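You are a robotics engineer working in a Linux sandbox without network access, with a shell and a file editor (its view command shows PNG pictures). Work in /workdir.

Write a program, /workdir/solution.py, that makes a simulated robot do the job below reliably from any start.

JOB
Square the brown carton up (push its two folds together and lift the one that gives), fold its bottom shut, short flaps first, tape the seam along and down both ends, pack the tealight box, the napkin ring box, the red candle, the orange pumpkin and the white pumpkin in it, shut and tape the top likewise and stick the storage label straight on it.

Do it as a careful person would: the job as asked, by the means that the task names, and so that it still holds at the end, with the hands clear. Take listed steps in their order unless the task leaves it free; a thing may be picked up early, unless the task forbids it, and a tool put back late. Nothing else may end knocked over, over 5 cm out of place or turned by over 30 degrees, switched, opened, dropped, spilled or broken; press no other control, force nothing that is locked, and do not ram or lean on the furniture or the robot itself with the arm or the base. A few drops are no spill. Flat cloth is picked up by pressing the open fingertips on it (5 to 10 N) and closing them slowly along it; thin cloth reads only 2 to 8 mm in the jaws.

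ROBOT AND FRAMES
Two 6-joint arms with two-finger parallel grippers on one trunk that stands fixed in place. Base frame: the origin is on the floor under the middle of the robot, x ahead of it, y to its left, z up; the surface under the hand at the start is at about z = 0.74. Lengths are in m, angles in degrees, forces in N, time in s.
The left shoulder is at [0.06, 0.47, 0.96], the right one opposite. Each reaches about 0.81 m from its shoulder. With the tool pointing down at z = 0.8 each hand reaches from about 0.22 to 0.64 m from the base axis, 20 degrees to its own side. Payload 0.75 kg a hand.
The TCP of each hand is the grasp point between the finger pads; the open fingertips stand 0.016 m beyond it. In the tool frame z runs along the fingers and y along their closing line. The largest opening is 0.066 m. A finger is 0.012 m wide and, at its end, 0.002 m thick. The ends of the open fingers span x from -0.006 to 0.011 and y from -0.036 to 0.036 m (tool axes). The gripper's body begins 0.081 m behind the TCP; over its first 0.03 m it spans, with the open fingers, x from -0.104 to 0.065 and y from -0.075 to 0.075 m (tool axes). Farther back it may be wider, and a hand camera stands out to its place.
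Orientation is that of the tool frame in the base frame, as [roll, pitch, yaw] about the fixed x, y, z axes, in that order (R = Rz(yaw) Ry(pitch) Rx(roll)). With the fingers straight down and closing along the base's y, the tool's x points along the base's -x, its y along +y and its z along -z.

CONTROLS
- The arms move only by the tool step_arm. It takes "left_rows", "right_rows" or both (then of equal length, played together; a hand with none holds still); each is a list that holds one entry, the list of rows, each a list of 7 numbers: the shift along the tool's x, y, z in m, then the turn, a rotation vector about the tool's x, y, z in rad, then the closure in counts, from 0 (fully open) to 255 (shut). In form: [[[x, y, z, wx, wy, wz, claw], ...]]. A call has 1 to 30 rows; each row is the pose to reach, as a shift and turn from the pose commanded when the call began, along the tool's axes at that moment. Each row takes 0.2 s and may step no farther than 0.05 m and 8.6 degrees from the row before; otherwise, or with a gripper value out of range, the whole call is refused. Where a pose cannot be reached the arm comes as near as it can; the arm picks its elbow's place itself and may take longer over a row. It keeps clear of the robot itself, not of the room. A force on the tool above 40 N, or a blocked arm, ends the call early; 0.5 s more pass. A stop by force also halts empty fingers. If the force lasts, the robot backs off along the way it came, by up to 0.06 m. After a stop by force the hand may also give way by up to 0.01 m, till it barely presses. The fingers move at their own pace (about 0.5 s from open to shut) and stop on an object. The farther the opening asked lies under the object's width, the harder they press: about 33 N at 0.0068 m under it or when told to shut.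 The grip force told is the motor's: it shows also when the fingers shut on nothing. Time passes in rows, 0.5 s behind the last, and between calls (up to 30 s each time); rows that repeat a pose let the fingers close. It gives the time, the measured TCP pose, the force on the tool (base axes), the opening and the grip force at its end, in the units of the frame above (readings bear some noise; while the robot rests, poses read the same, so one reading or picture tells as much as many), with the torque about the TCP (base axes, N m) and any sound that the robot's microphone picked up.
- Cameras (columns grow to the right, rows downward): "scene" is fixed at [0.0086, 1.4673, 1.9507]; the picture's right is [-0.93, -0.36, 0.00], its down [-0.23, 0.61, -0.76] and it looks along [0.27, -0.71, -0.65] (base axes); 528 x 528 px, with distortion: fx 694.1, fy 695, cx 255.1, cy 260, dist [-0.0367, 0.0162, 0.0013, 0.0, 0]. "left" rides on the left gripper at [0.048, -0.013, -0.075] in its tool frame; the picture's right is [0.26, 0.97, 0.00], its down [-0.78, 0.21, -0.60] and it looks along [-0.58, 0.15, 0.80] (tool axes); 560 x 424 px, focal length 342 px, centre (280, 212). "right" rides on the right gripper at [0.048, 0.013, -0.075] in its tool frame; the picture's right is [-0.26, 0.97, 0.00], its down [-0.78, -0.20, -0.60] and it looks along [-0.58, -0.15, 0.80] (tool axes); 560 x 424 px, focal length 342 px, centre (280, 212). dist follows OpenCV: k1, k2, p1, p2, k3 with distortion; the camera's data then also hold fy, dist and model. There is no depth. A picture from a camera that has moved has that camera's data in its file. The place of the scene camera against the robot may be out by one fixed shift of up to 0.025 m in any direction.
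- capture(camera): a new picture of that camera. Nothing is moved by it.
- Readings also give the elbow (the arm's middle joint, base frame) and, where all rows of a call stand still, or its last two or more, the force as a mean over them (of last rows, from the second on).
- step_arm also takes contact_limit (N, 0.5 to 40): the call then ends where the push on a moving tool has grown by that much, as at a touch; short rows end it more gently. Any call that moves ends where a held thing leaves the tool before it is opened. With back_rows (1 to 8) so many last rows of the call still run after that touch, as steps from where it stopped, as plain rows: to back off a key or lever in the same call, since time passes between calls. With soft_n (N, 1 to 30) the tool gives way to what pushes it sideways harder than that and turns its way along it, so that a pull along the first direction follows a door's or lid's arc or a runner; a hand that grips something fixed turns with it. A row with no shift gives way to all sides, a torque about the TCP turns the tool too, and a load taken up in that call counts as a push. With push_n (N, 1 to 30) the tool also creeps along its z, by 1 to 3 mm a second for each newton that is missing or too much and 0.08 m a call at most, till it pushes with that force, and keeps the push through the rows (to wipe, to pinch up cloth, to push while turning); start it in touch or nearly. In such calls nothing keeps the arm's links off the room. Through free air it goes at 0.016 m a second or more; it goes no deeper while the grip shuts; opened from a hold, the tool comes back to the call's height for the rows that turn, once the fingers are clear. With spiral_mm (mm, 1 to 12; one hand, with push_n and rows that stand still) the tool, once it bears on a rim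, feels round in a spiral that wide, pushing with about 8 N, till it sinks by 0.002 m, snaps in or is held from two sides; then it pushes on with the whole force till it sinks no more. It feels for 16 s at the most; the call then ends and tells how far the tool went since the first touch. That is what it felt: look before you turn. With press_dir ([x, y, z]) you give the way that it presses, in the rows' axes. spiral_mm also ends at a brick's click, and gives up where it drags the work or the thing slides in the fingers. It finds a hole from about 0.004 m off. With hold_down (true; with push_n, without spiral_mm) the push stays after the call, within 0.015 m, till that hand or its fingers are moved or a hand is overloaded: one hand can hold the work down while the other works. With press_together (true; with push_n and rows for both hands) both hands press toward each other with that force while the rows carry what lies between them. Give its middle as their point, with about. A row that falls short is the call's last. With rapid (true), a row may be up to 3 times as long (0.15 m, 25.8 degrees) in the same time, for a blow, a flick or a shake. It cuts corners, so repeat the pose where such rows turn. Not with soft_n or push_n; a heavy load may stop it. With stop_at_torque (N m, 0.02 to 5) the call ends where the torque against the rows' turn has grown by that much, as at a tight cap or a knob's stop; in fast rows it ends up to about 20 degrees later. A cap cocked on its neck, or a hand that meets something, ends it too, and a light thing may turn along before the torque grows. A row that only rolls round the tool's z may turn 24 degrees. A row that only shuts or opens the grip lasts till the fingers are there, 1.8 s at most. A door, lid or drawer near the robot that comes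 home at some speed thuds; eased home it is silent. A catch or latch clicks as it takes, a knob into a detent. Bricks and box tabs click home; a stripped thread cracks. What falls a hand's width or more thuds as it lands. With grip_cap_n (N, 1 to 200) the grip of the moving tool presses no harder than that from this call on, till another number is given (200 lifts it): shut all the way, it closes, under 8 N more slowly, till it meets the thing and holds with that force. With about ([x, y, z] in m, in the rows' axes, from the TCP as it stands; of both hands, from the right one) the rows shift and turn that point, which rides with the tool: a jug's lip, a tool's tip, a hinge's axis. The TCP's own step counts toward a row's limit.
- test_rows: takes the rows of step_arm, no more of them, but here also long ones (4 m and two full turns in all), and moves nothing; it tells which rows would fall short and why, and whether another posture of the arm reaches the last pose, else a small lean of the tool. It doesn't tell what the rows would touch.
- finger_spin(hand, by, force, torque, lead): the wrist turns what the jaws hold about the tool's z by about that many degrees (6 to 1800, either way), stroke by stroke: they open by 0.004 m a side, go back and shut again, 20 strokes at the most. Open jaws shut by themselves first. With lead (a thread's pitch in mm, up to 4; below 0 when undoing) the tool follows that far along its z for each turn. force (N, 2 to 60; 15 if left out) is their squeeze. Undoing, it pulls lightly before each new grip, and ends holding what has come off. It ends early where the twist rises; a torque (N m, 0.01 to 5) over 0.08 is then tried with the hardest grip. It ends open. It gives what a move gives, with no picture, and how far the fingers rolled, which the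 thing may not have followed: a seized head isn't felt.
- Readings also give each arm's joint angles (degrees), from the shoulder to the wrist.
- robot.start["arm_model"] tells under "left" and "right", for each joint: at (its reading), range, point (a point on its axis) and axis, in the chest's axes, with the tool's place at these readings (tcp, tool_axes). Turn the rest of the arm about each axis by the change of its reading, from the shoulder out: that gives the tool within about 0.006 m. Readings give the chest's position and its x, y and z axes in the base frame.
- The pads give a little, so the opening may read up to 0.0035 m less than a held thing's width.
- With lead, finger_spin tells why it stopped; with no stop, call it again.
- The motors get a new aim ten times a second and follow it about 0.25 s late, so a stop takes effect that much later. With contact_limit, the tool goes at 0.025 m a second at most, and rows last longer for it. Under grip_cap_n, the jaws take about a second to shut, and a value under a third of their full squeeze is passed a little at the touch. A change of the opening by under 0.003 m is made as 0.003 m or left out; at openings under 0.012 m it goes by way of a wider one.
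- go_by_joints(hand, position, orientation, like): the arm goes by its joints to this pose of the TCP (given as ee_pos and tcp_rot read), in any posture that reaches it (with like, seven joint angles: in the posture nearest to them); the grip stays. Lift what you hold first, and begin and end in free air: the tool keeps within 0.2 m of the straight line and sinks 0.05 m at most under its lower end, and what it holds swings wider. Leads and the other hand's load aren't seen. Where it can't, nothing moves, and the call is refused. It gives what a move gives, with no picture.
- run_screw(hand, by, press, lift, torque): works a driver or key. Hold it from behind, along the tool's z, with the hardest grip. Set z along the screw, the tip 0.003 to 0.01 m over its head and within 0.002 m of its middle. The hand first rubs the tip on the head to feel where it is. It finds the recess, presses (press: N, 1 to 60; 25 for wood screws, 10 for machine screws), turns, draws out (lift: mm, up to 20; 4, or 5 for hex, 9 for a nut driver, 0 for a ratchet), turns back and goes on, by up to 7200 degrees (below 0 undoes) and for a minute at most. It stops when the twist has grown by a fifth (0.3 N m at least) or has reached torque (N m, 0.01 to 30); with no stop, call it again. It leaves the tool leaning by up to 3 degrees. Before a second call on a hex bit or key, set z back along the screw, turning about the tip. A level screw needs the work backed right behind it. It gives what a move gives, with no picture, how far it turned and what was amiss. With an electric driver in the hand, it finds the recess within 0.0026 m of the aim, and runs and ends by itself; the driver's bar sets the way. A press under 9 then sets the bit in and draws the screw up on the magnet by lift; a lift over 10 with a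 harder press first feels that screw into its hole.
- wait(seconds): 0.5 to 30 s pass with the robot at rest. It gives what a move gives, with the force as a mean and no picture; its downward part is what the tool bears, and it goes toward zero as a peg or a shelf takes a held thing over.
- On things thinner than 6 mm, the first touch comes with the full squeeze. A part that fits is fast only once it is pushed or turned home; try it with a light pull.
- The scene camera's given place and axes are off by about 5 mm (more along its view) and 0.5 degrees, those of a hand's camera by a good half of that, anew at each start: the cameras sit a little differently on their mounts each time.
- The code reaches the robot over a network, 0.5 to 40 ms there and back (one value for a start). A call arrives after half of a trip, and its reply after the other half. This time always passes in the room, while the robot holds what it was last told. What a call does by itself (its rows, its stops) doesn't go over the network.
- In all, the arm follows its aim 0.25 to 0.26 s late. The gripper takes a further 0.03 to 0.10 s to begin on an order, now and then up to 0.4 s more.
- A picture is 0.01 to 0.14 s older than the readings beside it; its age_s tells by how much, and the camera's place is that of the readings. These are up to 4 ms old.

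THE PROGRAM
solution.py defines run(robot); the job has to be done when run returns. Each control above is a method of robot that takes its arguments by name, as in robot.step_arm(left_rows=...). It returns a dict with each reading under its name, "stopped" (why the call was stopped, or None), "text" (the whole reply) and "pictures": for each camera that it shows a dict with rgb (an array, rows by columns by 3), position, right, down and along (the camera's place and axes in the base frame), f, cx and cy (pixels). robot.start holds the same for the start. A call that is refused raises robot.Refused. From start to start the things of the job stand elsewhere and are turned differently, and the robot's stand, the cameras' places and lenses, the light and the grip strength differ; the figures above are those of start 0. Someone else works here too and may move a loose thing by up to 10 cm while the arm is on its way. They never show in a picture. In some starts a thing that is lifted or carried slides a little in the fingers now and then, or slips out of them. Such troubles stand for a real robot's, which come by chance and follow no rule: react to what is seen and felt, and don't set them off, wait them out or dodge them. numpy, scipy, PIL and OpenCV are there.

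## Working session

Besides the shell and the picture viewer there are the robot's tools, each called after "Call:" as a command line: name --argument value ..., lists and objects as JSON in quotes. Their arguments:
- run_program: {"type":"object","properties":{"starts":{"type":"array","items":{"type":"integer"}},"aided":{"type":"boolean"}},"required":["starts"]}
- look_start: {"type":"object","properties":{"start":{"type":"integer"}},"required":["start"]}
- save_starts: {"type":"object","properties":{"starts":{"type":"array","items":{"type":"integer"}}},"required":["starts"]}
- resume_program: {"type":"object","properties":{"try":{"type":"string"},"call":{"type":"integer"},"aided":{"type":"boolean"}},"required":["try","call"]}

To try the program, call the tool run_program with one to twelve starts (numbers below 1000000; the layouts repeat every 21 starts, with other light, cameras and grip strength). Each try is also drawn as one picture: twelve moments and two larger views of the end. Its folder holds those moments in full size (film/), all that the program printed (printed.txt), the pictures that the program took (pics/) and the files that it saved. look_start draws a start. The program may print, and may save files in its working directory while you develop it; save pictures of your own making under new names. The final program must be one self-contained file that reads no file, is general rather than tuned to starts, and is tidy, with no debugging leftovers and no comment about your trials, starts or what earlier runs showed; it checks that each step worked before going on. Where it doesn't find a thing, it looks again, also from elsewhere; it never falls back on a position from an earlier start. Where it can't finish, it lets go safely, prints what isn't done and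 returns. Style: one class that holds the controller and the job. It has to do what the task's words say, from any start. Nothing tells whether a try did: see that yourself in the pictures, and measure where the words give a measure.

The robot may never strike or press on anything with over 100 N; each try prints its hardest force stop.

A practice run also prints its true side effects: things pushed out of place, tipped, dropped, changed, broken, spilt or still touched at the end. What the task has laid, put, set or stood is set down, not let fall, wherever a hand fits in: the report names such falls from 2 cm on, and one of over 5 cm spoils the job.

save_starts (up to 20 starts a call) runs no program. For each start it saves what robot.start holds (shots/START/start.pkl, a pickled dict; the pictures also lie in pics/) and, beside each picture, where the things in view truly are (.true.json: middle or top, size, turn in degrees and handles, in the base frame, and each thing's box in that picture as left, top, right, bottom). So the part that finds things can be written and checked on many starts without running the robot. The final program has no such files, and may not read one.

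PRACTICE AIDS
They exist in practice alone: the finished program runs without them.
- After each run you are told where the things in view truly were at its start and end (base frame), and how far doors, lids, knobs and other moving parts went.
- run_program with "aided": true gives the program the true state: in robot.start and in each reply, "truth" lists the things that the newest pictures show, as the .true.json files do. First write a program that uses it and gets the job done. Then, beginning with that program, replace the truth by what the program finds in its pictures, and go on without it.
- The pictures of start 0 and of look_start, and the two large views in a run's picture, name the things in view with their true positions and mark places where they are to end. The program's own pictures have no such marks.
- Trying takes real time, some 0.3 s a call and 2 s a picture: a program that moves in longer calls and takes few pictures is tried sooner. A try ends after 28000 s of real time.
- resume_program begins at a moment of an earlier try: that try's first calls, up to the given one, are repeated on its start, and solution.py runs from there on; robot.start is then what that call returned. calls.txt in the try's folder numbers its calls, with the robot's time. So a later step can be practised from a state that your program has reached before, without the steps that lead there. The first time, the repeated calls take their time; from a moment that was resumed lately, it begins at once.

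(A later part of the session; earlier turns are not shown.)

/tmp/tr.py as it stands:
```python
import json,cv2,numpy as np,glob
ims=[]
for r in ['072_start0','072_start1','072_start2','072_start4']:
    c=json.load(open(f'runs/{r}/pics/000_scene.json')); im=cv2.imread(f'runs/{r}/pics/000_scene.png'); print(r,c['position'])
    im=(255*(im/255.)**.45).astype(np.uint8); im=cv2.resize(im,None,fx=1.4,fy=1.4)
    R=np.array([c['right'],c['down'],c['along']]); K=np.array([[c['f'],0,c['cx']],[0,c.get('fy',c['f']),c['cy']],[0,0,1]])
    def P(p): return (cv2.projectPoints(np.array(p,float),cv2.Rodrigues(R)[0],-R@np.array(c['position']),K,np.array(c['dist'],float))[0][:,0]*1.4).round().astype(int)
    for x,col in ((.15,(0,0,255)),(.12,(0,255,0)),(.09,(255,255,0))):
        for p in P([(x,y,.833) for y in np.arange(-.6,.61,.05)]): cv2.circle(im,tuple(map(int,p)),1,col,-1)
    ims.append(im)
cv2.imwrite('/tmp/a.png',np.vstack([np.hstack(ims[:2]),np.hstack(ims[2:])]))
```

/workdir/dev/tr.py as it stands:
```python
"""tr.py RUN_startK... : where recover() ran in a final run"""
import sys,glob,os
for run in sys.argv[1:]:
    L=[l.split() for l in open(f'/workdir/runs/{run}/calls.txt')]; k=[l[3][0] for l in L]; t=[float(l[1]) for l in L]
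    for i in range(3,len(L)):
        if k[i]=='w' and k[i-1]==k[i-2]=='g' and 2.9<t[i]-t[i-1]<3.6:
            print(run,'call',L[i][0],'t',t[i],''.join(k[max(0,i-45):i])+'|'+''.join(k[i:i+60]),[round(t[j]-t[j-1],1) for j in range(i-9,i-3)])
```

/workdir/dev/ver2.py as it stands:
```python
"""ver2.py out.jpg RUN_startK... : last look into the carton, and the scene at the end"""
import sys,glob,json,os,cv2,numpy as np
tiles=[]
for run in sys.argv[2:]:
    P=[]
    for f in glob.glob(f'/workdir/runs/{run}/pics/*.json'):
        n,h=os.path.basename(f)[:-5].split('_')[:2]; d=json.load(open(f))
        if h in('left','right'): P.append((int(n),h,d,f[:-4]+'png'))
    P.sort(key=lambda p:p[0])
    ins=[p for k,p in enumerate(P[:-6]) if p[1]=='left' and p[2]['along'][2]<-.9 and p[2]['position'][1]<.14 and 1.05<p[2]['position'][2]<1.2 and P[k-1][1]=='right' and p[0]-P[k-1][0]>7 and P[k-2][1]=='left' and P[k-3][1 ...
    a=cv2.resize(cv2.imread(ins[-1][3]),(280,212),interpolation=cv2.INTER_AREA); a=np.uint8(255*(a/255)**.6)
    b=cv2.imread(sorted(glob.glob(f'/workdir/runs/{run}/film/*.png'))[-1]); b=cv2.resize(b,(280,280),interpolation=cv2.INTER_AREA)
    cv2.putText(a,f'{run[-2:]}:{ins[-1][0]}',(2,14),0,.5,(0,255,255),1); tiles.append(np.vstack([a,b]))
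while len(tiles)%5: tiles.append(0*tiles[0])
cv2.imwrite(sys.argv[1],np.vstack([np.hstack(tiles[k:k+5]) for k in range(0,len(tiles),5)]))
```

Call:
run_program --starts '[120,122,123,124,125,126,127,128,129,130]'

```text
start 120: the program ran to its end; ended at 1357 s after 802 calls; force stops 0; side effects: none; picture: runs/129_start120/film.png
truly, at the start (base frame, m): brown carton middle [0.45, 0.085, 0.742], turned -90.0 degrees; tealight box middle [0.649, 0.204, 0.758], turned -11.0 degrees; brown carton inside top [0.4, 0.085, 0.828], turned -90.0 degrees; napkin ring box middle [0.511, 0.484, 0.76], turned -28.0 degrees; red candle middle [0.639, 0.375, 0.761], turned 73.0 degrees; orange pumpkin middle [0.489, 0.307, 0.762], turned -167.0 degrees; white pumpkin middle [0.638, 0.295, 0.762], turned 14.0 degrees; storage label middle [0.675, -0.34, 0.815], turned -90.0 degrees; brown carton back bottom flap middle [0.351, -0.085, 0.752], turned to 0.0 degrees (shut 90.0, open 0.0); brown carton front bottom flap middle [0.351, 0.085, 0.742], turned to 0.0 degrees (shut 90.0, open 0.0); brown carton left bottom flap middle [0.355, 0.12, 0.749], turned to 0.0 degrees (shut 90.0, open 0.0); brown carton right bottom flap middle [0.355, -0.12, 0.745], turned to -0.0 degrees (shut 90.0, open 0.0); brown carton back wall middle [0.45, -0.085, 0.752], turned to 178.0 degrees (shut 90.0, open 0.0); brown carton left wall middle [0.45, 0.12, 0.749], turned to 2.0 degrees (shut 90.0, open 0.0); brown carton right wall middle [0.45, -0.12, 0.745], turned to 2.0 degrees (shut 90.0, open 0.0); brown carton back top flap middle [0.549, -0.085, 0.752], turned to 0.0 degrees (shut 90.0, open 0.0)
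truly, at the end (base frame, m): brown carton middle [0.442, 0.026, 0.797], turned -52.0 degrees; storage label middle [0.341, -0.054, 0.855], turned 39.0 degrees; red tape gun middle [0.426, -0.361, 0.769], turned 10.0 degrees; brown carton right top flap middle [0.422, -0.09, 0.849], turned to 90.0 degrees (shut 90.0, open 0.0); brown carton right wall middle [0.449, -0.124, 0.797], turned to 89.5 degrees (shut 90.0, open 0.0); brown carton back top flap middle [0.34, -0.056, 0.853], turned to 90.2 degrees (shut 90.0, open 0.0); brown carton back wall middle [0.306, -0.082, 0.797], turned to 90.5 degrees (shut 90.0, open 0.0); brown carton left top flap middle [0.325, 0.034, 0.849], turned to 90.0 degrees (shut 90.0, open 0.0); brown carton left wall middle [0.298, 0.068, 0.797], turned to 89.5 degrees (shut 90.0, open 0.0)
truly, parts that move: brown carton back bottom flap turns from 90 (shut) to 0 (open) degrees: 0 at the start, -0.1 to 90.3 on the way, 90 at the end; brown carton front bottom flap turns from 90 (shut) to 0 (open) degrees: 0 at the start, 0 to 90.3 on the way, 90 at the end; brown carton left bottom flap turns from 90 (shut) to 0 (open) degrees: 0 at the start, 0 to 125.3 on the way, 89.7 at the end; brown carton right bottom flap turns from 90 (shut) to 0 (open) degrees: -0 at the start, -0 to 129.3 on the way, 89.7 at the end; brown carton back wall turns from 90 (shut) to 0 (open) degrees: 178 at the start, 45 to 178 on the way, 90.5 at the end; brown carton left wall turns from 90 (shut) to 0 (open) degrees: 2 at the start, 2 to 135 on the way, 89.5 at the end; brown carton right wall turns from 90 (shut) to 0 (open) degrees: 2 at the start, 2 to 135 on the way, 89.5 at the end; brown carton back top flap turns from 90 (shut) to 0 (open) degrees: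 0 at the start, -2.6 to 90.3 on the way, 90.2 at the end
The carton is packed, taped and labelled.

start 122: the program ran to its end; ended at 1705 s after 1020 calls; force stops 0; side effects: none; picture: runs/129_start122/film.png
truly, at the start (base frame, m): brown carton middle [0.414, 0.062, 0.742], turned -96.0 degrees; tealight box middle [0.466, 0.255, 0.758], turned 103.0 degrees; brown carton inside top [0.365, 0.068, 0.828], turned -96.0 degrees; napkin ring box middle [0.37, 0.392, 0.76], turned -96.0 degrees; red candle middle [0.509, 0.5, 0.761], turned 37.0 degrees; orange pumpkin middle [0.675, 0.176, 0.762], turned -17.0 degrees; white pumpkin middle [0.611, 0.39, 0.762], turned -118.0 degrees; storage label middle [0.668, -0.324, 0.815], turned -88.0 degrees; brown carton back bottom flap middle [0.297, -0.096, 0.752], turned to 0.0 degrees (shut 90.0, open 0.0); brown carton back wall middle [0.395, -0.107, 0.752], turned to 178.0 degrees (shut 90.0, open 0.0); brown carton right wall middle [0.391, -0.142, 0.745], turned to 2.0 degrees (shut 90.0, open 0.0); brown carton front bottom flap middle [0.316, 0.073, 0.742], turned to 0.0 degrees (shut 90.0, open 0.0); brown carton back top flap middle [0.493, -0.118, 0.752], turned to 0.0 degrees (shut 90.0, open 0.0); brown carton left bottom flap middle [0.324, 0.108, 0.749], turned to 0.0 degrees (shut 90.0, open 0.0); brown carton left wall middle [0.418, 0.097, 0.749], turned to 2.0 degrees (shut 90.0, open 0.0); brown carton front top flap middle [0.512, 0.051, 0.742], turned to 0.0 degrees (shut 90.0, open 0.0)
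truly, at the end (base frame, m): brown carton middle [0.344, -0.153, 0.797], turned 113.0 degrees; storage label middle [0.462, -0.099, 0.855], turned 23.0 degrees; red tape gun middle [0.413, -0.388, 0.769], turned -5.0 degrees; brown carton left top flap middle [0.453, -0.19, 0.849], turned to 90.0 degrees (shut 90.0, open 0.0); brown carton left wall middle [0.471, -0.23, 0.797], turned to 88.5 degrees (shut 90.0, open 0.0); brown carton front top flap middle [0.384, -0.136, 0.853], turned to 90.2 degrees (shut 90.0, open 0.0); brown carton back top flap middle [0.463, -0.098, 0.853], turned to 90.3 degrees (shut 90.0, open 0.0); brown carton right top flap middle [0.394, -0.044, 0.849], turned to 90.0 degrees (shut 90.0, open 0.0)
truly, parts that move: brown carton back bottom flap turns from 90 (shut) to 0 (open) degrees: 0 at the start, 0 to 90.3 on the way, 90 at the end; brown carton back wall turns from 90 (shut) to 0 (open) degrees: 178 at the start, 45.8 to 178 on the way, 91.5 at the end; brown carton right wall turns from 90 (shut) to 0 (open) degrees: 2 at the start, 2 to 134.2 on the way, 88.5 at the end; brown carton front bottom flap turns from 90 (shut) to 0 (open) degrees: 0 at the start, 0 to 90.3 on the way, 90 at the end; brown carton back top flap turns from 90 (shut) to 0 (open) degrees: 0 at the start, -2.5 to 90.3 on the way, 90.3 at the end; brown carton left bottom flap turns from 90 (shut) to 0 (open) degrees: 0 at the start, 0 to 129.4 on the way, 89.7 at the end; brown carton left wall turns from 90 (shut) to 0 (open) degrees: 2 at the start, 2 to 134.2 on the way, 88.5 at the end; brown carton front top flap turns from 90 (shut) to 0 (open) degrees: 0 at the start, -0.6 to 90.3 on the way, 90.2 at the end
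Trouble: a move fell short: out of reach.
Trouble: the tape does not cover the seam and both ends.
The carton is packed, taped and labelled.

start 123: the program ran to its end; ended at 1332 s after 776 calls; force stops 0; side effects: none; picture: runs/129_start123/film.png
truly, at the start (base frame, m): brown carton middle [0.398, -0.046, 0.742], turned -104.0 degrees; tealight box middle [0.357, 0.177, 0.758], turned 37.0 degrees; brown carton inside top [0.35, -0.035, 0.828], turned -104.0 degrees; napkin ring box middle [0.453, 0.341, 0.76], turned -84.0 degrees; red candle middle [0.476, 0.24, 0.761], turned -172.0 degrees; orange pumpkin middle [0.558, 0.248, 0.762], turned -95.0 degrees; white pumpkin middle [0.376, 0.355, 0.762], turned -83.0 degrees; storage label middle [0.667, -0.372, 0.815], turned -96.0 degrees; brown carton left wall middle [0.407, -0.012, 0.749], turned to 2.0 degrees (shut 90.0, open 0.0); brown carton left bottom flap middle [0.314, 0.01, 0.749], turned to 0.0 degrees (shut 90.0, open 0.0); brown carton front bottom flap middle [0.302, -0.023, 0.742], turned to 0.0 degrees (shut 90.0, open 0.0); brown carton back wall middle [0.358, -0.212, 0.752], turned to 178.0 degrees (shut 90.0, open 0.0); brown carton back bottom flap middle [0.262, -0.188, 0.752], turned to 0.0 degrees (shut 90.0, open 0.0); brown carton left top flap middle [0.499, -0.035, 0.749], turned to 0.0 degrees (shut 90.0, open 0.0); brown carton front top flap middle [0.494, -0.07, 0.742], turned to 0.0 degrees (shut 90.0, open 0.0); brown carton back top flap middle [0.454, -0.235, 0.752], turned to 0.0 degrees (shut 90.0, open 0.0)
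truly, at the end (base frame, m): brown carton middle [0.428, 0.005, 0.797], turned -54.0 degrees; storage label middle [0.393, -0.021, 0.855], turned 35.0 degrees; red tape gun middle [0.446, -0.497, 0.769], turned -14.0 degrees; brown carton right top flap middle [0.404, -0.11, 0.849], turned to 90.0 degrees (shut 90.0, open 0.0); brown carton right wall middle [0.429, -0.145, 0.797], turned to 89.2 degrees (shut 90.0, open 0.0); brown carton back top flap middle [0.323, -0.073, 0.853], turned to 90.1 degrees (shut 90.0, open 0.0); brown carton back wall middle [0.288, -0.098, 0.797], turned to 90.8 degrees (shut 90.0, open 0.0)
truly, parts that move: brown carton left wall turns from 90 (shut) to 0 (open) degrees: 2 at the start, 2 to 135 on the way, 89.2 at the end; brown carton left bottom flap turns from 90 (shut) to 0 (open) degrees: 0 at the start, 0 to 130.4 on the way, 89.7 at the end; brown carton front bottom flap turns from 90 (shut) to 0 (open) degrees: 0 at the start, 0 to 90.3 on the way, 90 at the end; brown carton back wall turns from 90 (shut) to 0 (open) degrees: 178 at the start, 45 to 178 on the way, 90.8 at the end; brown carton back bottom flap turns from 90 (shut) to 0 (open) degrees: 0 at the start, -0.2 to 90.3 on the way, 90 at the end; brown carton left top flap turns from 90 (shut) to 0 (open) degrees: 0 at the start, 0 to 130.8 on the way, 90 at the end; brown carton front top flap turns from 90 (shut) to 0 (open) degrees: 0 at the start, -0.1 to 90.3 on the way, 90.3 at the end; brown carton back top flap turns from 90 (shut) to 0 (open) degrees: 0 at the start, -2.5 to 90.3 on the way, 90.1 at the end
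The carton is packed, taped and labelled.

start 124: the program ran to its end; ended at 1831 s after 1102 calls; force stops 0; side effects: none; picture: runs/129_start124/film.png
truly, at the start (base frame, m): brown carton middle [0.424, 0.069, 0.742], turned -87.0 degrees; tealight box middle [0.639, 0.381, 0.758], turned 123.0 degrees; brown carton inside top [0.374, 0.066, 0.828], turned -87.0 degrees; napkin ring box middle [0.513, 0.346, 0.76], turned 27.0 degrees; red candle middle [0.371, 0.531, 0.761], turned 119.0 degrees; orange pumpkin middle [0.372, 0.278, 0.762], turned 177.0 degrees; white pumpkin middle [0.349, 0.398, 0.762], turned -99.0 degrees; storage label middle [0.674, -0.357, 0.815], turned -110.0 degrees; brown carton back bottom flap middle [0.334, -0.106, 0.752], turned to 0.0 degrees (shut 90.0, open 0.0); brown carton front bottom flap middle [0.325, 0.063, 0.742], turned to 0.0 degrees (shut 90.0, open 0.0); brown carton back wall middle [0.433, -0.101, 0.752], turned to 178.0 degrees (shut 90.0, open 0.0); brown carton left bottom flap middle [0.327, 0.099, 0.749], turned to 0.0 degrees (shut 90.0, open 0.0); brown carton left wall middle [0.422, 0.104, 0.749], turned to 2.0 degrees (shut 90.0, open 0.0); brown carton back top flap middle [0.532, -0.096, 0.752], turned to 0.0 degrees (shut 90.0, open 0.0); brown carton front top flap middle [0.523, 0.074, 0.742], turned to 0.0 degrees (shut 90.0, open 0.0); brown carton left top flap middle [0.517, 0.109, 0.749], turned to 0.0 degrees (shut 90.0, open 0.0)
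truly, at the end (base frame, m): brown carton middle [0.325, -0.123, 0.797], turned 117.0 degrees; storage label middle [0.441, -0.063, 0.855], turned 27.0 degrees; red tape gun middle [0.43, -0.323, 0.769], turned 8.0 degrees; brown carton left top flap middle [0.439, -0.153, 0.849], turned to 90.0 degrees (shut 90.0, open 0.0); brown carton left wall middle [0.458, -0.192, 0.797], turned to 90.0 degrees (shut 90.0, open 0.0); brown carton front top flap middle [0.364, -0.103, 0.853], turned to 90.2 degrees (shut 90.0, open 0.0); brown carton back top flap middle [0.442, -0.064, 0.853], turned to 90.3 degrees (shut 90.0, open 0.0)
truly, parts that move: brown carton back bottom flap turns from 90 (shut) to 0 (open) degrees: 0 at the start, -0.3 to 90.3 on the way, 90 at the end; brown carton front bottom flap turns from 90 (shut) to 0 (open) degrees: 0 at the start, -0.1 to 90.3 on the way, 90 at the end; brown carton back wall turns from 90 (shut) to 0 (open) degrees: 178 at the start, 45 to 178 on the way, 90 at the end; brown carton left bottom flap turns from 90 (shut) to 0 (open) degrees: 0 at the start, 0 to 131.6 on the way, 89.7 at the end; brown carton left wall turns from 90 (shut) to 0 (open) degrees: 2 at the start, 2 to 135 on the way, 90 at the end; brown carton back top flap turns from 90 (shut) to 0 (open) degrees: 0 at the start, -2.6 to 90.3 on the way, 90.3 at the end; brown carton front top flap turns from 90 (shut) to 0 (open) degrees: 0 at the start, 0 to 90.3 on the way, 90.2 at the end; brown carton left top flap turns from 90 (shut) to 0 (open) degrees: 0 at the start, 0 to 127.1 on the way, 90 at the end
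Trouble: the tape does not cover the seam and both ends.
Trouble: the tape does not cover the seam and both ends.
The carton is packed, taped and labelled.

start 125: the program ran to its end; ended at 1349 s after 805 calls; force stops 0; side effects: none; picture: runs/129_start125/film.png
truly, at the start (base frame, m): brown carton middle [0.45, 0.135, 0.742], turned -90.0 degrees; tealight box middle [0.621, 0.337, 0.758], turned -147.0 degrees; brown carton inside top [0.4, 0.135, 0.828], turned -90.0 degrees; napkin ring box middle [0.518, 0.45, 0.76], turned 21.0 degrees; red candle middle [0.526, 0.321, 0.761], turned 33.0 degrees; orange pumpkin middle [0.339, 0.296, 0.762], turned 121.0 degrees; white pumpkin middle [0.316, 0.523, 0.762], turned -29.0 degrees; storage label middle [0.675, -0.29, 0.815], turned -90.0 degrees; brown carton back bottom flap middle [0.351, -0.035, 0.752], turned to 0.0 degrees (shut 90.0, open 0.0); brown carton back wall middle [0.45, -0.035, 0.752], turned to 178.0 degrees (shut 90.0, open 0.0); brown carton front bottom flap middle [0.351, 0.135, 0.742], turned to 0.0 degrees (shut 90.0, open 0.0); brown carton left bottom flap middle [0.355, 0.17, 0.749], turned to 0.0 degrees (shut 90.0, open 0.0); brown carton back top flap middle [0.549, -0.035, 0.752], turned to 0.0 degrees (shut 90.0, open 0.0); brown carton left wall middle [0.45, 0.17, 0.749], turned to 2.0 degrees (shut 90.0, open 0.0); brown carton front top flap middle [0.549, 0.135, 0.742], turned to 0.0 degrees (shut 90.0, open 0.0); brown carton left top flap middle [0.545, 0.17, 0.749], turned to 0.0 degrees (shut 90.0, open 0.0)
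truly, at the end (base frame, m): brown carton middle [0.449, 0.023, 0.797], turned -53.0 degrees; storage label middle [0.417, -0.005, 0.855], turned 37.0 degrees; red tape gun middle [0.428, -0.312, 0.769], turned 7.0 degrees; brown carton right top flap middle [0.428, -0.095, 0.849], turned to 90.0 degrees (shut 90.0, open 0.0); brown carton right wall middle [0.456, -0.128, 0.797], turned to 88.2 degrees (shut 90.0, open 0.0); brown carton back top flap middle [0.349, -0.06, 0.853], turned to 90.1 degrees (shut 90.0, open 0.0); brown carton back wall middle [0.314, -0.086, 0.797], turned to 91.8 degrees (shut 90.0, open 0.0)
truly, parts that move: brown carton back bottom flap turns from 90 (shut) to 0 (open) degrees: 0 at the start, -0.1 to 90.3 on the way, 90 at the end; brown carton back wall turns from 90 (shut) to 0 (open) degrees: 178 at the start, 46.8 to 178 on the way, 91.8 at the end; brown carton front bottom flap turns from 90 (shut) to 0 (open) degrees: 0 at the start, -0.2 to 90.3 on the way, 90 at the end; brown carton left bottom flap turns from 90 (shut) to 0 (open) degrees: 0 at the start, 0 to 124.8 on the way, 89.7 at the end; brown carton back top flap turns from 90 (shut) to 0 (open) degrees: 0 at the start, -2.4 to 90.3 on the way, 90.1 at the end; brown carton left wall turns from 90 (shut) to 0 (open) degrees: 2 at the start, 2 to 133.2 on the way, 88.2 at the end; brown carton front top flap turns from 90 (shut) to 0 (open) degrees: 0 at the start, 0 to 90.3 on the way, 90.3 at the end; brown carton left top flap turns from 90 (shut) to 0 (open) degrees: 0 at the start, 0 to 128.2 on the way, 90 at the end
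The carton is packed, taped and labelled.

start 126: the program ran to its end; ended at 1383 s after 807 calls; force stops 0; side effects: none; picture: runs/129_start126/film.png
truly, at the start (base frame, m): brown carton middle [0.428, 0.234, 0.742], turned -93.0 degrees; tealight box middle [0.667, 0.209, 0.758], turned 122.0 degrees; brown carton inside top [0.378, 0.236, 0.828], turned -93.0 degrees; napkin ring box middle [0.525, 0.462, 0.76], turned 131.0 degrees; red candle middle [0.642, 0.418, 0.761], turned 70.0 degrees; orange pumpkin middle [0.35, 0.408, 0.762], turned -89.0 degrees; white pumpkin middle [0.342, 0.518, 0.762], turned -148.0 degrees; storage label middle [0.709, -0.255, 0.815], turned -104.0 degrees; brown carton back bottom flap middle [0.321, 0.069, 0.752], turned to 0.0 degrees (shut 90.0, open 0.0); brown carton back wall middle [0.42, 0.064, 0.752], turned to 178.0 degrees (shut 90.0, open 0.0); brown carton front bottom flap middle [0.329, 0.239, 0.742], turned to 0.0 degrees (shut 90.0, open 0.0); brown carton back top flap middle [0.519, 0.06, 0.752], turned to 0.0 degrees (shut 90.0, open 0.0); brown carton left bottom flap middle [0.335, 0.273, 0.749], turned to 0.0 degrees (shut 90.0, open 0.0); brown carton left wall middle [0.429, 0.269, 0.749], turned to 2.0 degrees (shut 90.0, open 0.0); brown carton front top flap middle [0.526, 0.229, 0.742], turned to 0.0 degrees (shut 90.0, open 0.0); red tape gun middle [0.484, -0.243, 0.769], turned 11.0 degrees
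truly, at the end (base frame, m): brown carton middle [0.443, 0.031, 0.797], turned -52.0 degrees; storage label middle [0.406, 0.002, 0.855], turned 38.0 degrees; red tape gun middle [0.481, -0.248, 0.769], turned 10.0 degrees; brown carton right top flap middle [0.425, -0.088, 0.849], turned to 90.0 degrees (shut 90.0, open 0.0); brown carton right wall middle [0.452, -0.121, 0.797], turned to 88.1 degrees (shut 90.0, open 0.0); brown carton back top flap middle [0.344, -0.054, 0.853], turned to 90.2 degrees (shut 90.0, open 0.0); brown carton back wall middle [0.31, -0.081, 0.797], turned to 91.9 degrees (shut 90.0, open 0.0); brown carton left top flap middle [0.329, 0.037, 0.849], turned to 90.0 degrees (shut 90.0, open 0.0); brown carton left wall middle [0.301, 0.07, 0.797], turned to 88.1 degrees (shut 90.0, open 0.0)
truly, parts that move: brown carton back bottom flap turns from 90 (shut) to 0 (open) degrees: 0 at the start, 0 to 90.3 on the way, 90 at the end; brown carton back wall turns from 90 (shut) to 0 (open) degrees: 178 at the start, 45 to 178 on the way, 91.9 at the end; brown carton front bottom flap turns from 90 (shut) to 0 (open) degrees: 0 at the start, 0 to 90.3 on the way, 90 at the end; brown carton back top flap turns from 90 (shut) to 0 (open) degrees: 0 at the start, -2.5 to 90.3 on the way, 90.2 at the end; brown carton left bottom flap turns from 90 (shut) to 0 (open) degrees: 0 at the start, 0 to 127.2 on the way, 89.7 at the end; brown carton left wall turns from 90 (shut) to 0 (open) degrees: 2 at the start, 2 to 135 on the way, 88.1 at the end; brown carton front top flap turns from 90 (shut) to 0 (open) degrees: 0 at the start, -0.8 to 90.3 on the way, 90.3 at the end; brown carton left top flap turns from 90 (shut) to 0 (open) degrees: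 0 at the start, 0 to 130.9 on the way, 90 at the end
The carton is packed, taped and labelled.

start 127: the program ran to its end; ended at 1340 s after 800 calls; force stops 0; side effects: none; picture: runs/129_start127/film.png
truly, at the start (base frame, m): brown carton middle [0.45, 0.085, 0.742], turned -90.0 degrees; tealight box middle [0.555, 0.48, 0.758], turned -160.0 degrees; brown carton inside top [0.4, 0.085, 0.828], turned -90.0 degrees; napkin ring box middle [0.46, 0.36, 0.76], turned 80.0 degrees; red candle middle [0.641, 0.157, 0.761], turned 159.0 degrees; orange pumpkin middle [0.371, 0.466, 0.762], turned -78.0 degrees; white pumpkin middle [0.514, 0.253, 0.762], turned 175.0 degrees; storage label middle [0.675, -0.34, 0.815], turned -90.0 degrees; brown carton back bottom flap middle [0.351, -0.085, 0.752], turned to 0.0 degrees (shut 90.0, open 0.0); brown carton right bottom flap middle [0.355, -0.12, 0.745], turned to -0.0 degrees (shut 90.0, open 0.0); brown carton front bottom flap middle [0.351, 0.085, 0.742], turned to 0.0 degrees (shut 90.0, open 0.0); brown carton left bottom flap middle [0.355, 0.12, 0.749], turned to 0.0 degrees (shut 90.0, open 0.0); brown carton back wall middle [0.45, -0.085, 0.752], turned to 178.0 degrees (shut 90.0, open 0.0); brown carton right wall middle [0.45, -0.12, 0.745], turned to 2.0 degrees (shut 90.0, open 0.0); brown carton left wall middle [0.45, 0.12, 0.749], turned to 2.0 degrees (shut 90.0, open 0.0); brown carton back top flap middle [0.549, -0.085, 0.752], turned to 0.0 degrees (shut 90.0, open 0.0)
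truly, at the end (base frame, m): brown carton middle [0.501, -0.075, 0.797], turned -65.0 degrees; storage label middle [0.462, -0.093, 0.855], turned 24.0 degrees; red tape gun middle [0.424, -0.361, 0.769], turned 11.0 degrees; brown carton right top flap middle [0.455, -0.186, 0.849], turned to 90.0 degrees (shut 90.0, open 0.0); brown carton right wall middle [0.474, -0.225, 0.797], turned to 88.3 degrees (shut 90.0, open 0.0); brown carton back top flap middle [0.384, -0.134, 0.853], turned to 90.2 degrees (shut 90.0, open 0.0); brown carton back wall middle [0.345, -0.152, 0.797], turned to 91.7 degrees (shut 90.0, open 0.0); brown carton front top flap middle [0.461, -0.093, 0.853], turned to 90.3 degrees (shut 90.0, open 0.0); brown carton left top flap middle [0.391, -0.042, 0.849], turned to 90.0 degrees (shut 90.0, open 0.0)
truly, parts that move: brown carton back bottom flap turns from 90 (shut) to 0 (open) degrees: 0 at the start, 0 to 90.3 on the way, 90 at the end; brown carton right bottom flap turns from 90 (shut) to 0 (open) degrees: -0 at the start, -0 to 126.9 on the way, 89.7 at the end; brown carton front bottom flap turns from 90 (shut) to 0 (open) degrees: 0 at the start, 0 to 90.3 on the way, 90 at the end; brown carton left bottom flap turns from 90 (shut) to 0 (open) degrees: 0 at the start, 0 to 128 on the way, 89.7 at the end; brown carton back wall turns from 90 (shut) to 0 (open) degrees: 178 at the start, 45.5 to 178 on the way, 91.7 at the end; brown carton right wall turns from 90 (shut) to 0 (open) degrees: 2 at the start, 2 to 134.5 on the way, 88.3 at the end; brown carton left wall turns from 90 (shut) to 0 (open) degrees: 2 at the start, 2 to 134.5 on the way, 88.3 at the end; brown carton back top flap turns from 90 (shut) to 0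 (open) degrees: 0 at the start, -2.5 to 90.3 on the way, 90.2 at the end
The carton is packed, taped and labelled.

start 128: the program ran to its end; ended at 1754 s after 1037 calls; force stops 0; side effects: none; picture: runs/129_start128/film.png
truly, at the start (base frame, m): brown carton middle [0.5, -0.015, 0.742], turned -90.0 degrees; tealight box middle [0.458, 0.287, 0.758], turned 24.0 degrees; brown carton inside top [0.45, -0.015, 0.828], turned -90.0 degrees; napkin ring box middle [0.707, 0.177, 0.76], turned -99.0 degrees; red candle middle [0.455, 0.159, 0.761], turned -153.0 degrees; orange pumpkin middle [0.454, 0.38, 0.762], turned 103.0 degrees; white pumpkin middle [0.367, 0.191, 0.762], turned 41.0 degrees; storage label middle [0.725, -0.44, 0.815], turned -90.0 degrees; brown carton back bottom flap middle [0.401, -0.185, 0.752], turned to 0.0 degrees (shut 90.0, open 0.0); brown carton right bottom flap middle [0.405, -0.22, 0.745], turned to -0.0 degrees (shut 90.0, open 0.0); brown carton front bottom flap middle [0.401, -0.015, 0.742], turned to 0.0 degrees (shut 90.0, open 0.0); brown carton left bottom flap middle [0.405, 0.02, 0.749], turned to 0.0 degrees (shut 90.0, open 0.0); brown carton back wall middle [0.5, -0.185, 0.752], turned to 178.0 degrees (shut 90.0, open 0.0); brown carton right wall middle [0.5, -0.22, 0.745], turned to 2.0 degrees (shut 90.0, open 0.0); brown carton left wall middle [0.5, 0.02, 0.749], turned to 2.0 degrees (shut 90.0, open 0.0); brown carton back top flap middle [0.599, -0.185, 0.752], turned to 0.0 degrees (shut 90.0, open 0.0)
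truly, at the end (base frame, m): brown carton middle [0.35, -0.112, 0.797], turned 121.0 degrees; storage label middle [0.46, -0.043, 0.855], turned 31.0 degrees; red tape gun middle [0.478, -0.459, 0.769], turned 9.0 degrees; brown carton left top flap middle [0.464, -0.134, 0.849], turned to 90.0 degrees (shut 90.0, open 0.0); brown carton front top flap middle [0.386, -0.09, 0.853], turned to 90.2 degrees (shut 90.0, open 0.0); brown carton left wall middle [0.487, -0.171, 0.797], turned to 89.3 degrees (shut 90.0, open 0.0); brown carton back top flap middle [0.46, -0.043, 0.853], turned to 90.3 degrees (shut 90.0, open 0.0)
truly, parts that move: brown carton back bottom flap turns from 90 (shut) to 0 (open) degrees: 0 at the start, -0.1 to 90.3 on the way, 90 at the end; brown carton right bottom flap turns from 90 (shut) to 0 (open) degrees: -0 at the start, -0 to 130.3 on the way, 89.7 at the end; brown carton front bottom flap turns from 90 (shut) to 0 (open) degrees: 0 at the start, 0 to 90.3 on the way, 90 at the end; brown carton left bottom flap turns from 90 (shut) to 0 (open) degrees: 0 at the start, 0 to 128.4 on the way, 89.7 at the end; brown carton back wall turns from 90 (shut) to 0 (open) degrees: 178 at the start, 45 to 178 on the way, 90.7 at the end; brown carton right wall turns from 90 (shut) to 0 (open) degrees: 2 at the start, 2 to 135 on the way, 89.3 at the end; brown carton left wall turns from 90 (shut) to 0 (open) degrees: 2 at the start, 2 to 135 on the way, 89.3 at the end; brown carton back top flap turns from 90 (shut) to 0 (open) degrees: 0 at the start, -2.5 to 90.3 on the way, 90.3 at the end
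Trouble: the tape does not cover the seam and both ends.
The carton is packed, taped and labelled.

start 129: the program ran to its end; ended at 1350 s after 823 calls; force stops 0; side effects: none; picture: runs/129_start129/film.png
truly, at the start (base frame, m): brown carton middle [0.466, -0.002, 0.742], turned -89.0 degrees; tealight box middle [0.663, 0.127, 0.758], turned 75.0 degrees; brown carton inside top [0.416, -0.003, 0.828], turned -89.0 degrees; napkin ring box middle [0.313, 0.279, 0.76], turned -95.0 degrees; red candle middle [0.636, 0.271, 0.761], turned -51.0 degrees; orange pumpkin middle [0.439, 0.178, 0.762], turned 4.0 degrees; white pumpkin middle [0.523, 0.253, 0.762], turned 107.0 degrees; storage label middle [0.777, -0.422, 0.815], turned -63.0 degrees; brown carton front bottom flap middle [0.367, -0.004, 0.742], turned to 0.0 degrees (shut 90.0, open 0.0); brown carton left bottom flap middle [0.37, 0.032, 0.749], turned to 0.0 degrees (shut 90.0, open 0.0); brown carton back bottom flap middle [0.371, -0.173, 0.752], turned to 0.0 degrees (shut 90.0, open 0.0); brown carton left wall middle [0.465, 0.034, 0.749], turned to 2.0 degrees (shut 90.0, open 0.0); brown carton back wall middle [0.47, -0.171, 0.752], turned to 178.0 degrees (shut 90.0, open 0.0); brown carton left top flap middle [0.56, 0.036, 0.749], turned to 0.0 degrees (shut 90.0, open 0.0); brown carton front top flap middle [0.565, 0.001, 0.742], turned to 0.0 degrees (shut 90.0, open 0.0); brown carton back top flap middle [0.568, -0.169, 0.752], turned to 0.0 degrees (shut 90.0, open 0.0)
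truly, at the end (base frame, m): brown carton middle [0.448, 0.018, 0.797], turned -52.0 degrees; storage label middle [0.414, -0.009, 0.855], turned 38.0 degrees; red tape gun middle [0.43, -0.397, 0.769], turned 2.0 degrees; brown carton right top flap middle [0.428, -0.098, 0.849], turned to 90.0 degrees (shut 90.0, open 0.0); brown carton right wall middle [0.455, -0.132, 0.797], turned to 89.2 degrees (shut 90.0, open 0.0); brown carton back top flap middle [0.346, -0.064, 0.853], turned to 90.2 degrees (shut 90.0, open 0.0); brown carton back wall middle [0.312, -0.09, 0.797], turned to 90.8 degrees (shut 90.0, open 0.0)
truly, parts that move: brown carton front bottom flap turns from 90 (shut) to 0 (open) degrees: 0 at the start, 0 to 90.3 on the way, 90 at the end; brown carton left bottom flap turns from 90 (shut) to 0 (open) degrees: 0 at the start, 0 to 129.5 on the way, 89.7 at the end; brown carton back bottom flap turns from 90 (shut) to 0 (open) degrees: 0 at the start, -0.5 to 90.3 on the way, 90 at the end; brown carton left wall turns from 90 (shut) to 0 (open) degrees: 2 at the start, 2 to 135 on the way, 89.2 at the end; brown carton back wall turns from 90 (shut) to 0 (open) degrees: 178 at the start, 45 to 178 on the way, 90.8 at the end; brown carton left top flap turns from 90 (shut) to 0 (open) degrees: 0 at the start, 0 to 130.2 on the way, 90 at the end; brown carton front top flap turns from 90 (shut) to 0 (open) degrees: 0 at the start, -0.1 to 90.3 on the way, 90.3 at the end; brown carton back top flap turns from 90 (shut) to 0 (open) degrees: 0 at the start, -2.5 to 90.3 on the way, 90.2 at the end
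The carton is packed, taped and labelled.

start 130: the program ran to its end; ended at 1337 s after 780 calls; force stops 0; side effects: none; picture: runs/129_start130/film.png
truly, at the start (base frame, m): brown carton middle [0.326, 0.064, 0.742], turned -86.0 degrees; tealight box middle [0.477, 0.435, 0.758], turned 132.0 degrees; brown carton inside top [0.277, 0.06, 0.828], turned -86.0 degrees; napkin ring box middle [0.307, 0.352, 0.76], turned 16.0 degrees; red candle middle [0.655, 0.123, 0.761], turned 97.0 degrees; orange pumpkin middle [0.438, 0.31, 0.762], turned 76.0 degrees; white pumpkin middle [0.572, 0.2, 0.762], turned 41.0 degrees; storage label middle [0.646, -0.39, 0.815], turned -91.0 degrees; brown carton back wall middle [0.34, -0.105, 0.752], turned to 178.0 degrees (shut 90.0, open 0.0); brown carton back top flap middle [0.438, -0.097, 0.752], turned to 0.0 degrees (shut 90.0, open 0.0); brown carton back bottom flap middle [0.241, -0.113, 0.752], turned to 0.0 degrees (shut 90.0, open 0.0); brown carton left wall middle [0.324, 0.099, 0.749], turned to 2.0 degrees (shut 90.0, open 0.0); brown carton front top flap middle [0.425, 0.072, 0.742], turned to 0.0 degrees (shut 90.0, open 0.0); brown carton left top flap middle [0.418, 0.107, 0.749], turned to 0.0 degrees (shut 90.0, open 0.0); brown carton front bottom flap middle [0.228, 0.057, 0.742], turned to 0.0 degrees (shut 90.0, open 0.0); brown carton left bottom flap middle [0.229, 0.092, 0.749], turned to 0.0 degrees (shut 90.0, open 0.0)
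truly, at the end (base frame, m): brown carton middle [0.432, 0.02, 0.797], turned -52.0 degrees; storage label middle [0.399, -0.008, 0.855], turned 38.0 degrees; red tape gun middle [0.405, -0.346, 0.769], turned 14.0 degrees; brown carton right top flap middle [0.413, -0.099, 0.849], turned to 90.0 degrees (shut 90.0, open 0.0); brown carton right wall middle [0.44, -0.132, 0.797], turned to 87.8 degrees (shut 90.0, open 0.0); brown carton back top flap middle [0.333, -0.065, 0.853], turned to 90.2 degrees (shut 90.0, open 0.0); brown carton back wall middle [0.299, -0.092, 0.797], turned to 92.2 degrees (shut 90.0, open 0.0); label feeder middle [0.672, -0.391, 0.777], turned -91.0 degrees; brown carton left top flap middle [0.318, 0.027, 0.849], turned to 90.0 degrees (shut 90.0, open 0.0)
truly, parts that move: brown carton back wall turns from 90 (shut) to 0 (open) degrees: 178 at the start, 46.3 to 178 on the way, 92.2 at the end; brown carton back top flap turns from 90 (shut) to 0 (open) degrees: 0 at the start, -2.4 to 90.3 on the way, 90.2 at the end; brown carton back bottom flap turns from 90 (shut) to 0 (open) degrees: 0 at the start, -1.6 to 90.3 on the way, 90 at the end; brown carton left wall turns from 90 (shut) to 0 (open) degrees: 2 at the start, 2 to 133.7 on the way, 87.8 at the end; brown carton front top flap turns from 90 (shut) to 0 (open) degrees: 0 at the start, 0 to 90.3 on the way, 90.3 at the end; brown carton left top flap turns from 90 (shut) to 0 (open) degrees: 0 at the start, 0 to 128.7 on the way, 90 at the end; brown carton front bottom flap turns from 90 (shut) to 0 (open) degrees: 0 at the start, -1.5 to 90.3 on the way, 90 at the end; brown carton left bottom flap turns from 90 (shut) to 0 (open) degrees: 0 at the start, 0 to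 126.3 on the way, 89.7 at the end
The carton is packed, taped and labelled.
```

```bash
cd /workdir/dev; cat ver.py; python3 ver.py /tmp/v129a.jpg 129_start120 129_start122 129_start123 129_start124 129_start125; python3 ver.py /tmp/v129b.jpg 129_start126 129_start127 129_start128 129_start129 129_start130; python3 ver2.py /tmp/v129c.jpg 129_start120 129_start122 129_start123 129_start124 129_start125 129_start126 129_start127 129_start128 129_start129 129_start130; python3 tr.py 129_start122 129_start124 129_start128
```

```text
"""ver.py out.jpg RUN_startK... : bottom tape (l,r), packed (l), top tape (l,r), label"""
import sys,glob,json,os,cv2,numpy as np
rows=[]
for run in sys.argv[2:]:
    P=[]
    for f in glob.glob(f'/workdir/runs/{run}/pics/*.json'):
        n,h=os.path.basename(f)[:-5].split('_')[:2]
        if h in('left','right'): P.append((int(n),h,json.load(open(f))['position'][2],f[:-4]+'png'))
    P.sort(); pairs=[k for k in range(len(P)-1) if P[k][1]=='left' and P[k+1][1]=='right' and P[k+1][0]-P[k][0]<6]
    inr=lambda k,a,b: all(a<P[j][2]<b for j in (k,k+1))
    bot=[k for k in pairs if k-2 in pairs and P[k][0]>280 and inr(k,1.03,1.15) and max(P[k-2][2],P[k-1][2])>1.155]
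    top=[k for k in pairs if k-2 in pairs and inr(k,.95,1.06)]
    later=[k for k in pairs if P[k][0]>P[bot[-1]][0]+150]
    pick=[bot[-1],bot[-1]+1,later[0],top[-1],top[-1]+1,len(P)-1]
    ims=[cv2.resize(cv2.imread(P[k][3]),(300,227),interpolation=cv2.INTER_AREA) for k in pick]
    for im,k in zip(ims,pick):
        im[:]=np.clip(im*(110/max(60,im[...,2].mean())),0,255); cv2.putText(im,f'{run[-2:]}:{P[k][0]}',(2,14),0,.5,(0,255,255),1)
    rows.append(np.hstack(ims))
cv2.imwrite(sys.argv[1],np.vstack(rows))
129_start122 call 559 t 910.2 sssssscsssssssssssssswcswcswcssccssssssssgggg|wssssssswcswcsssccsssssssswsswcswcsscsssssssssssssssssssssss [0.7, 0.9, 1.1, 1.1, 1.1, 0.9]
129_start122 call 804 t 1346.3 ssssssssssssssssssssssswcswcswcswcswcswcswcgg|wssswcswcsssssccsssssssssswcswcsssssccsssssssssssswcswcswcss [0.0, 2.5, 1.1, 0.0, 1.8, 1.0]
129_start124 call 780 t 1298.2 ssssssssssssssssssssssswcswcswcswcswcswcswcgg|wssswcswcsssssccssssssssssssswcswcsssssccssssssssswcswcswcss [0.0, 2.8, 1.0, 0.0, 0.9, 1.0]
129_start124 call 942 t 1559.8 ssssssssssssssssssssssswcswcswcswcswcswcswcgg|wssswcswcswcsssscsssssssssswcswcswcswcssscssssssssssssssssss [0.0, 1.8, 1.0, 0.0, 3.2, 1.0]
129_start128 call 781 t 1312.7 ssssssssssssssssssssssswcswcswcswcswcswcswcgg|wssswcswcsssccssssssssswcswcswcswcsssssccsssssssssssswcswcsw [0.0, 2.8, 1.0, 0.1, 1.9, 1.0]
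```

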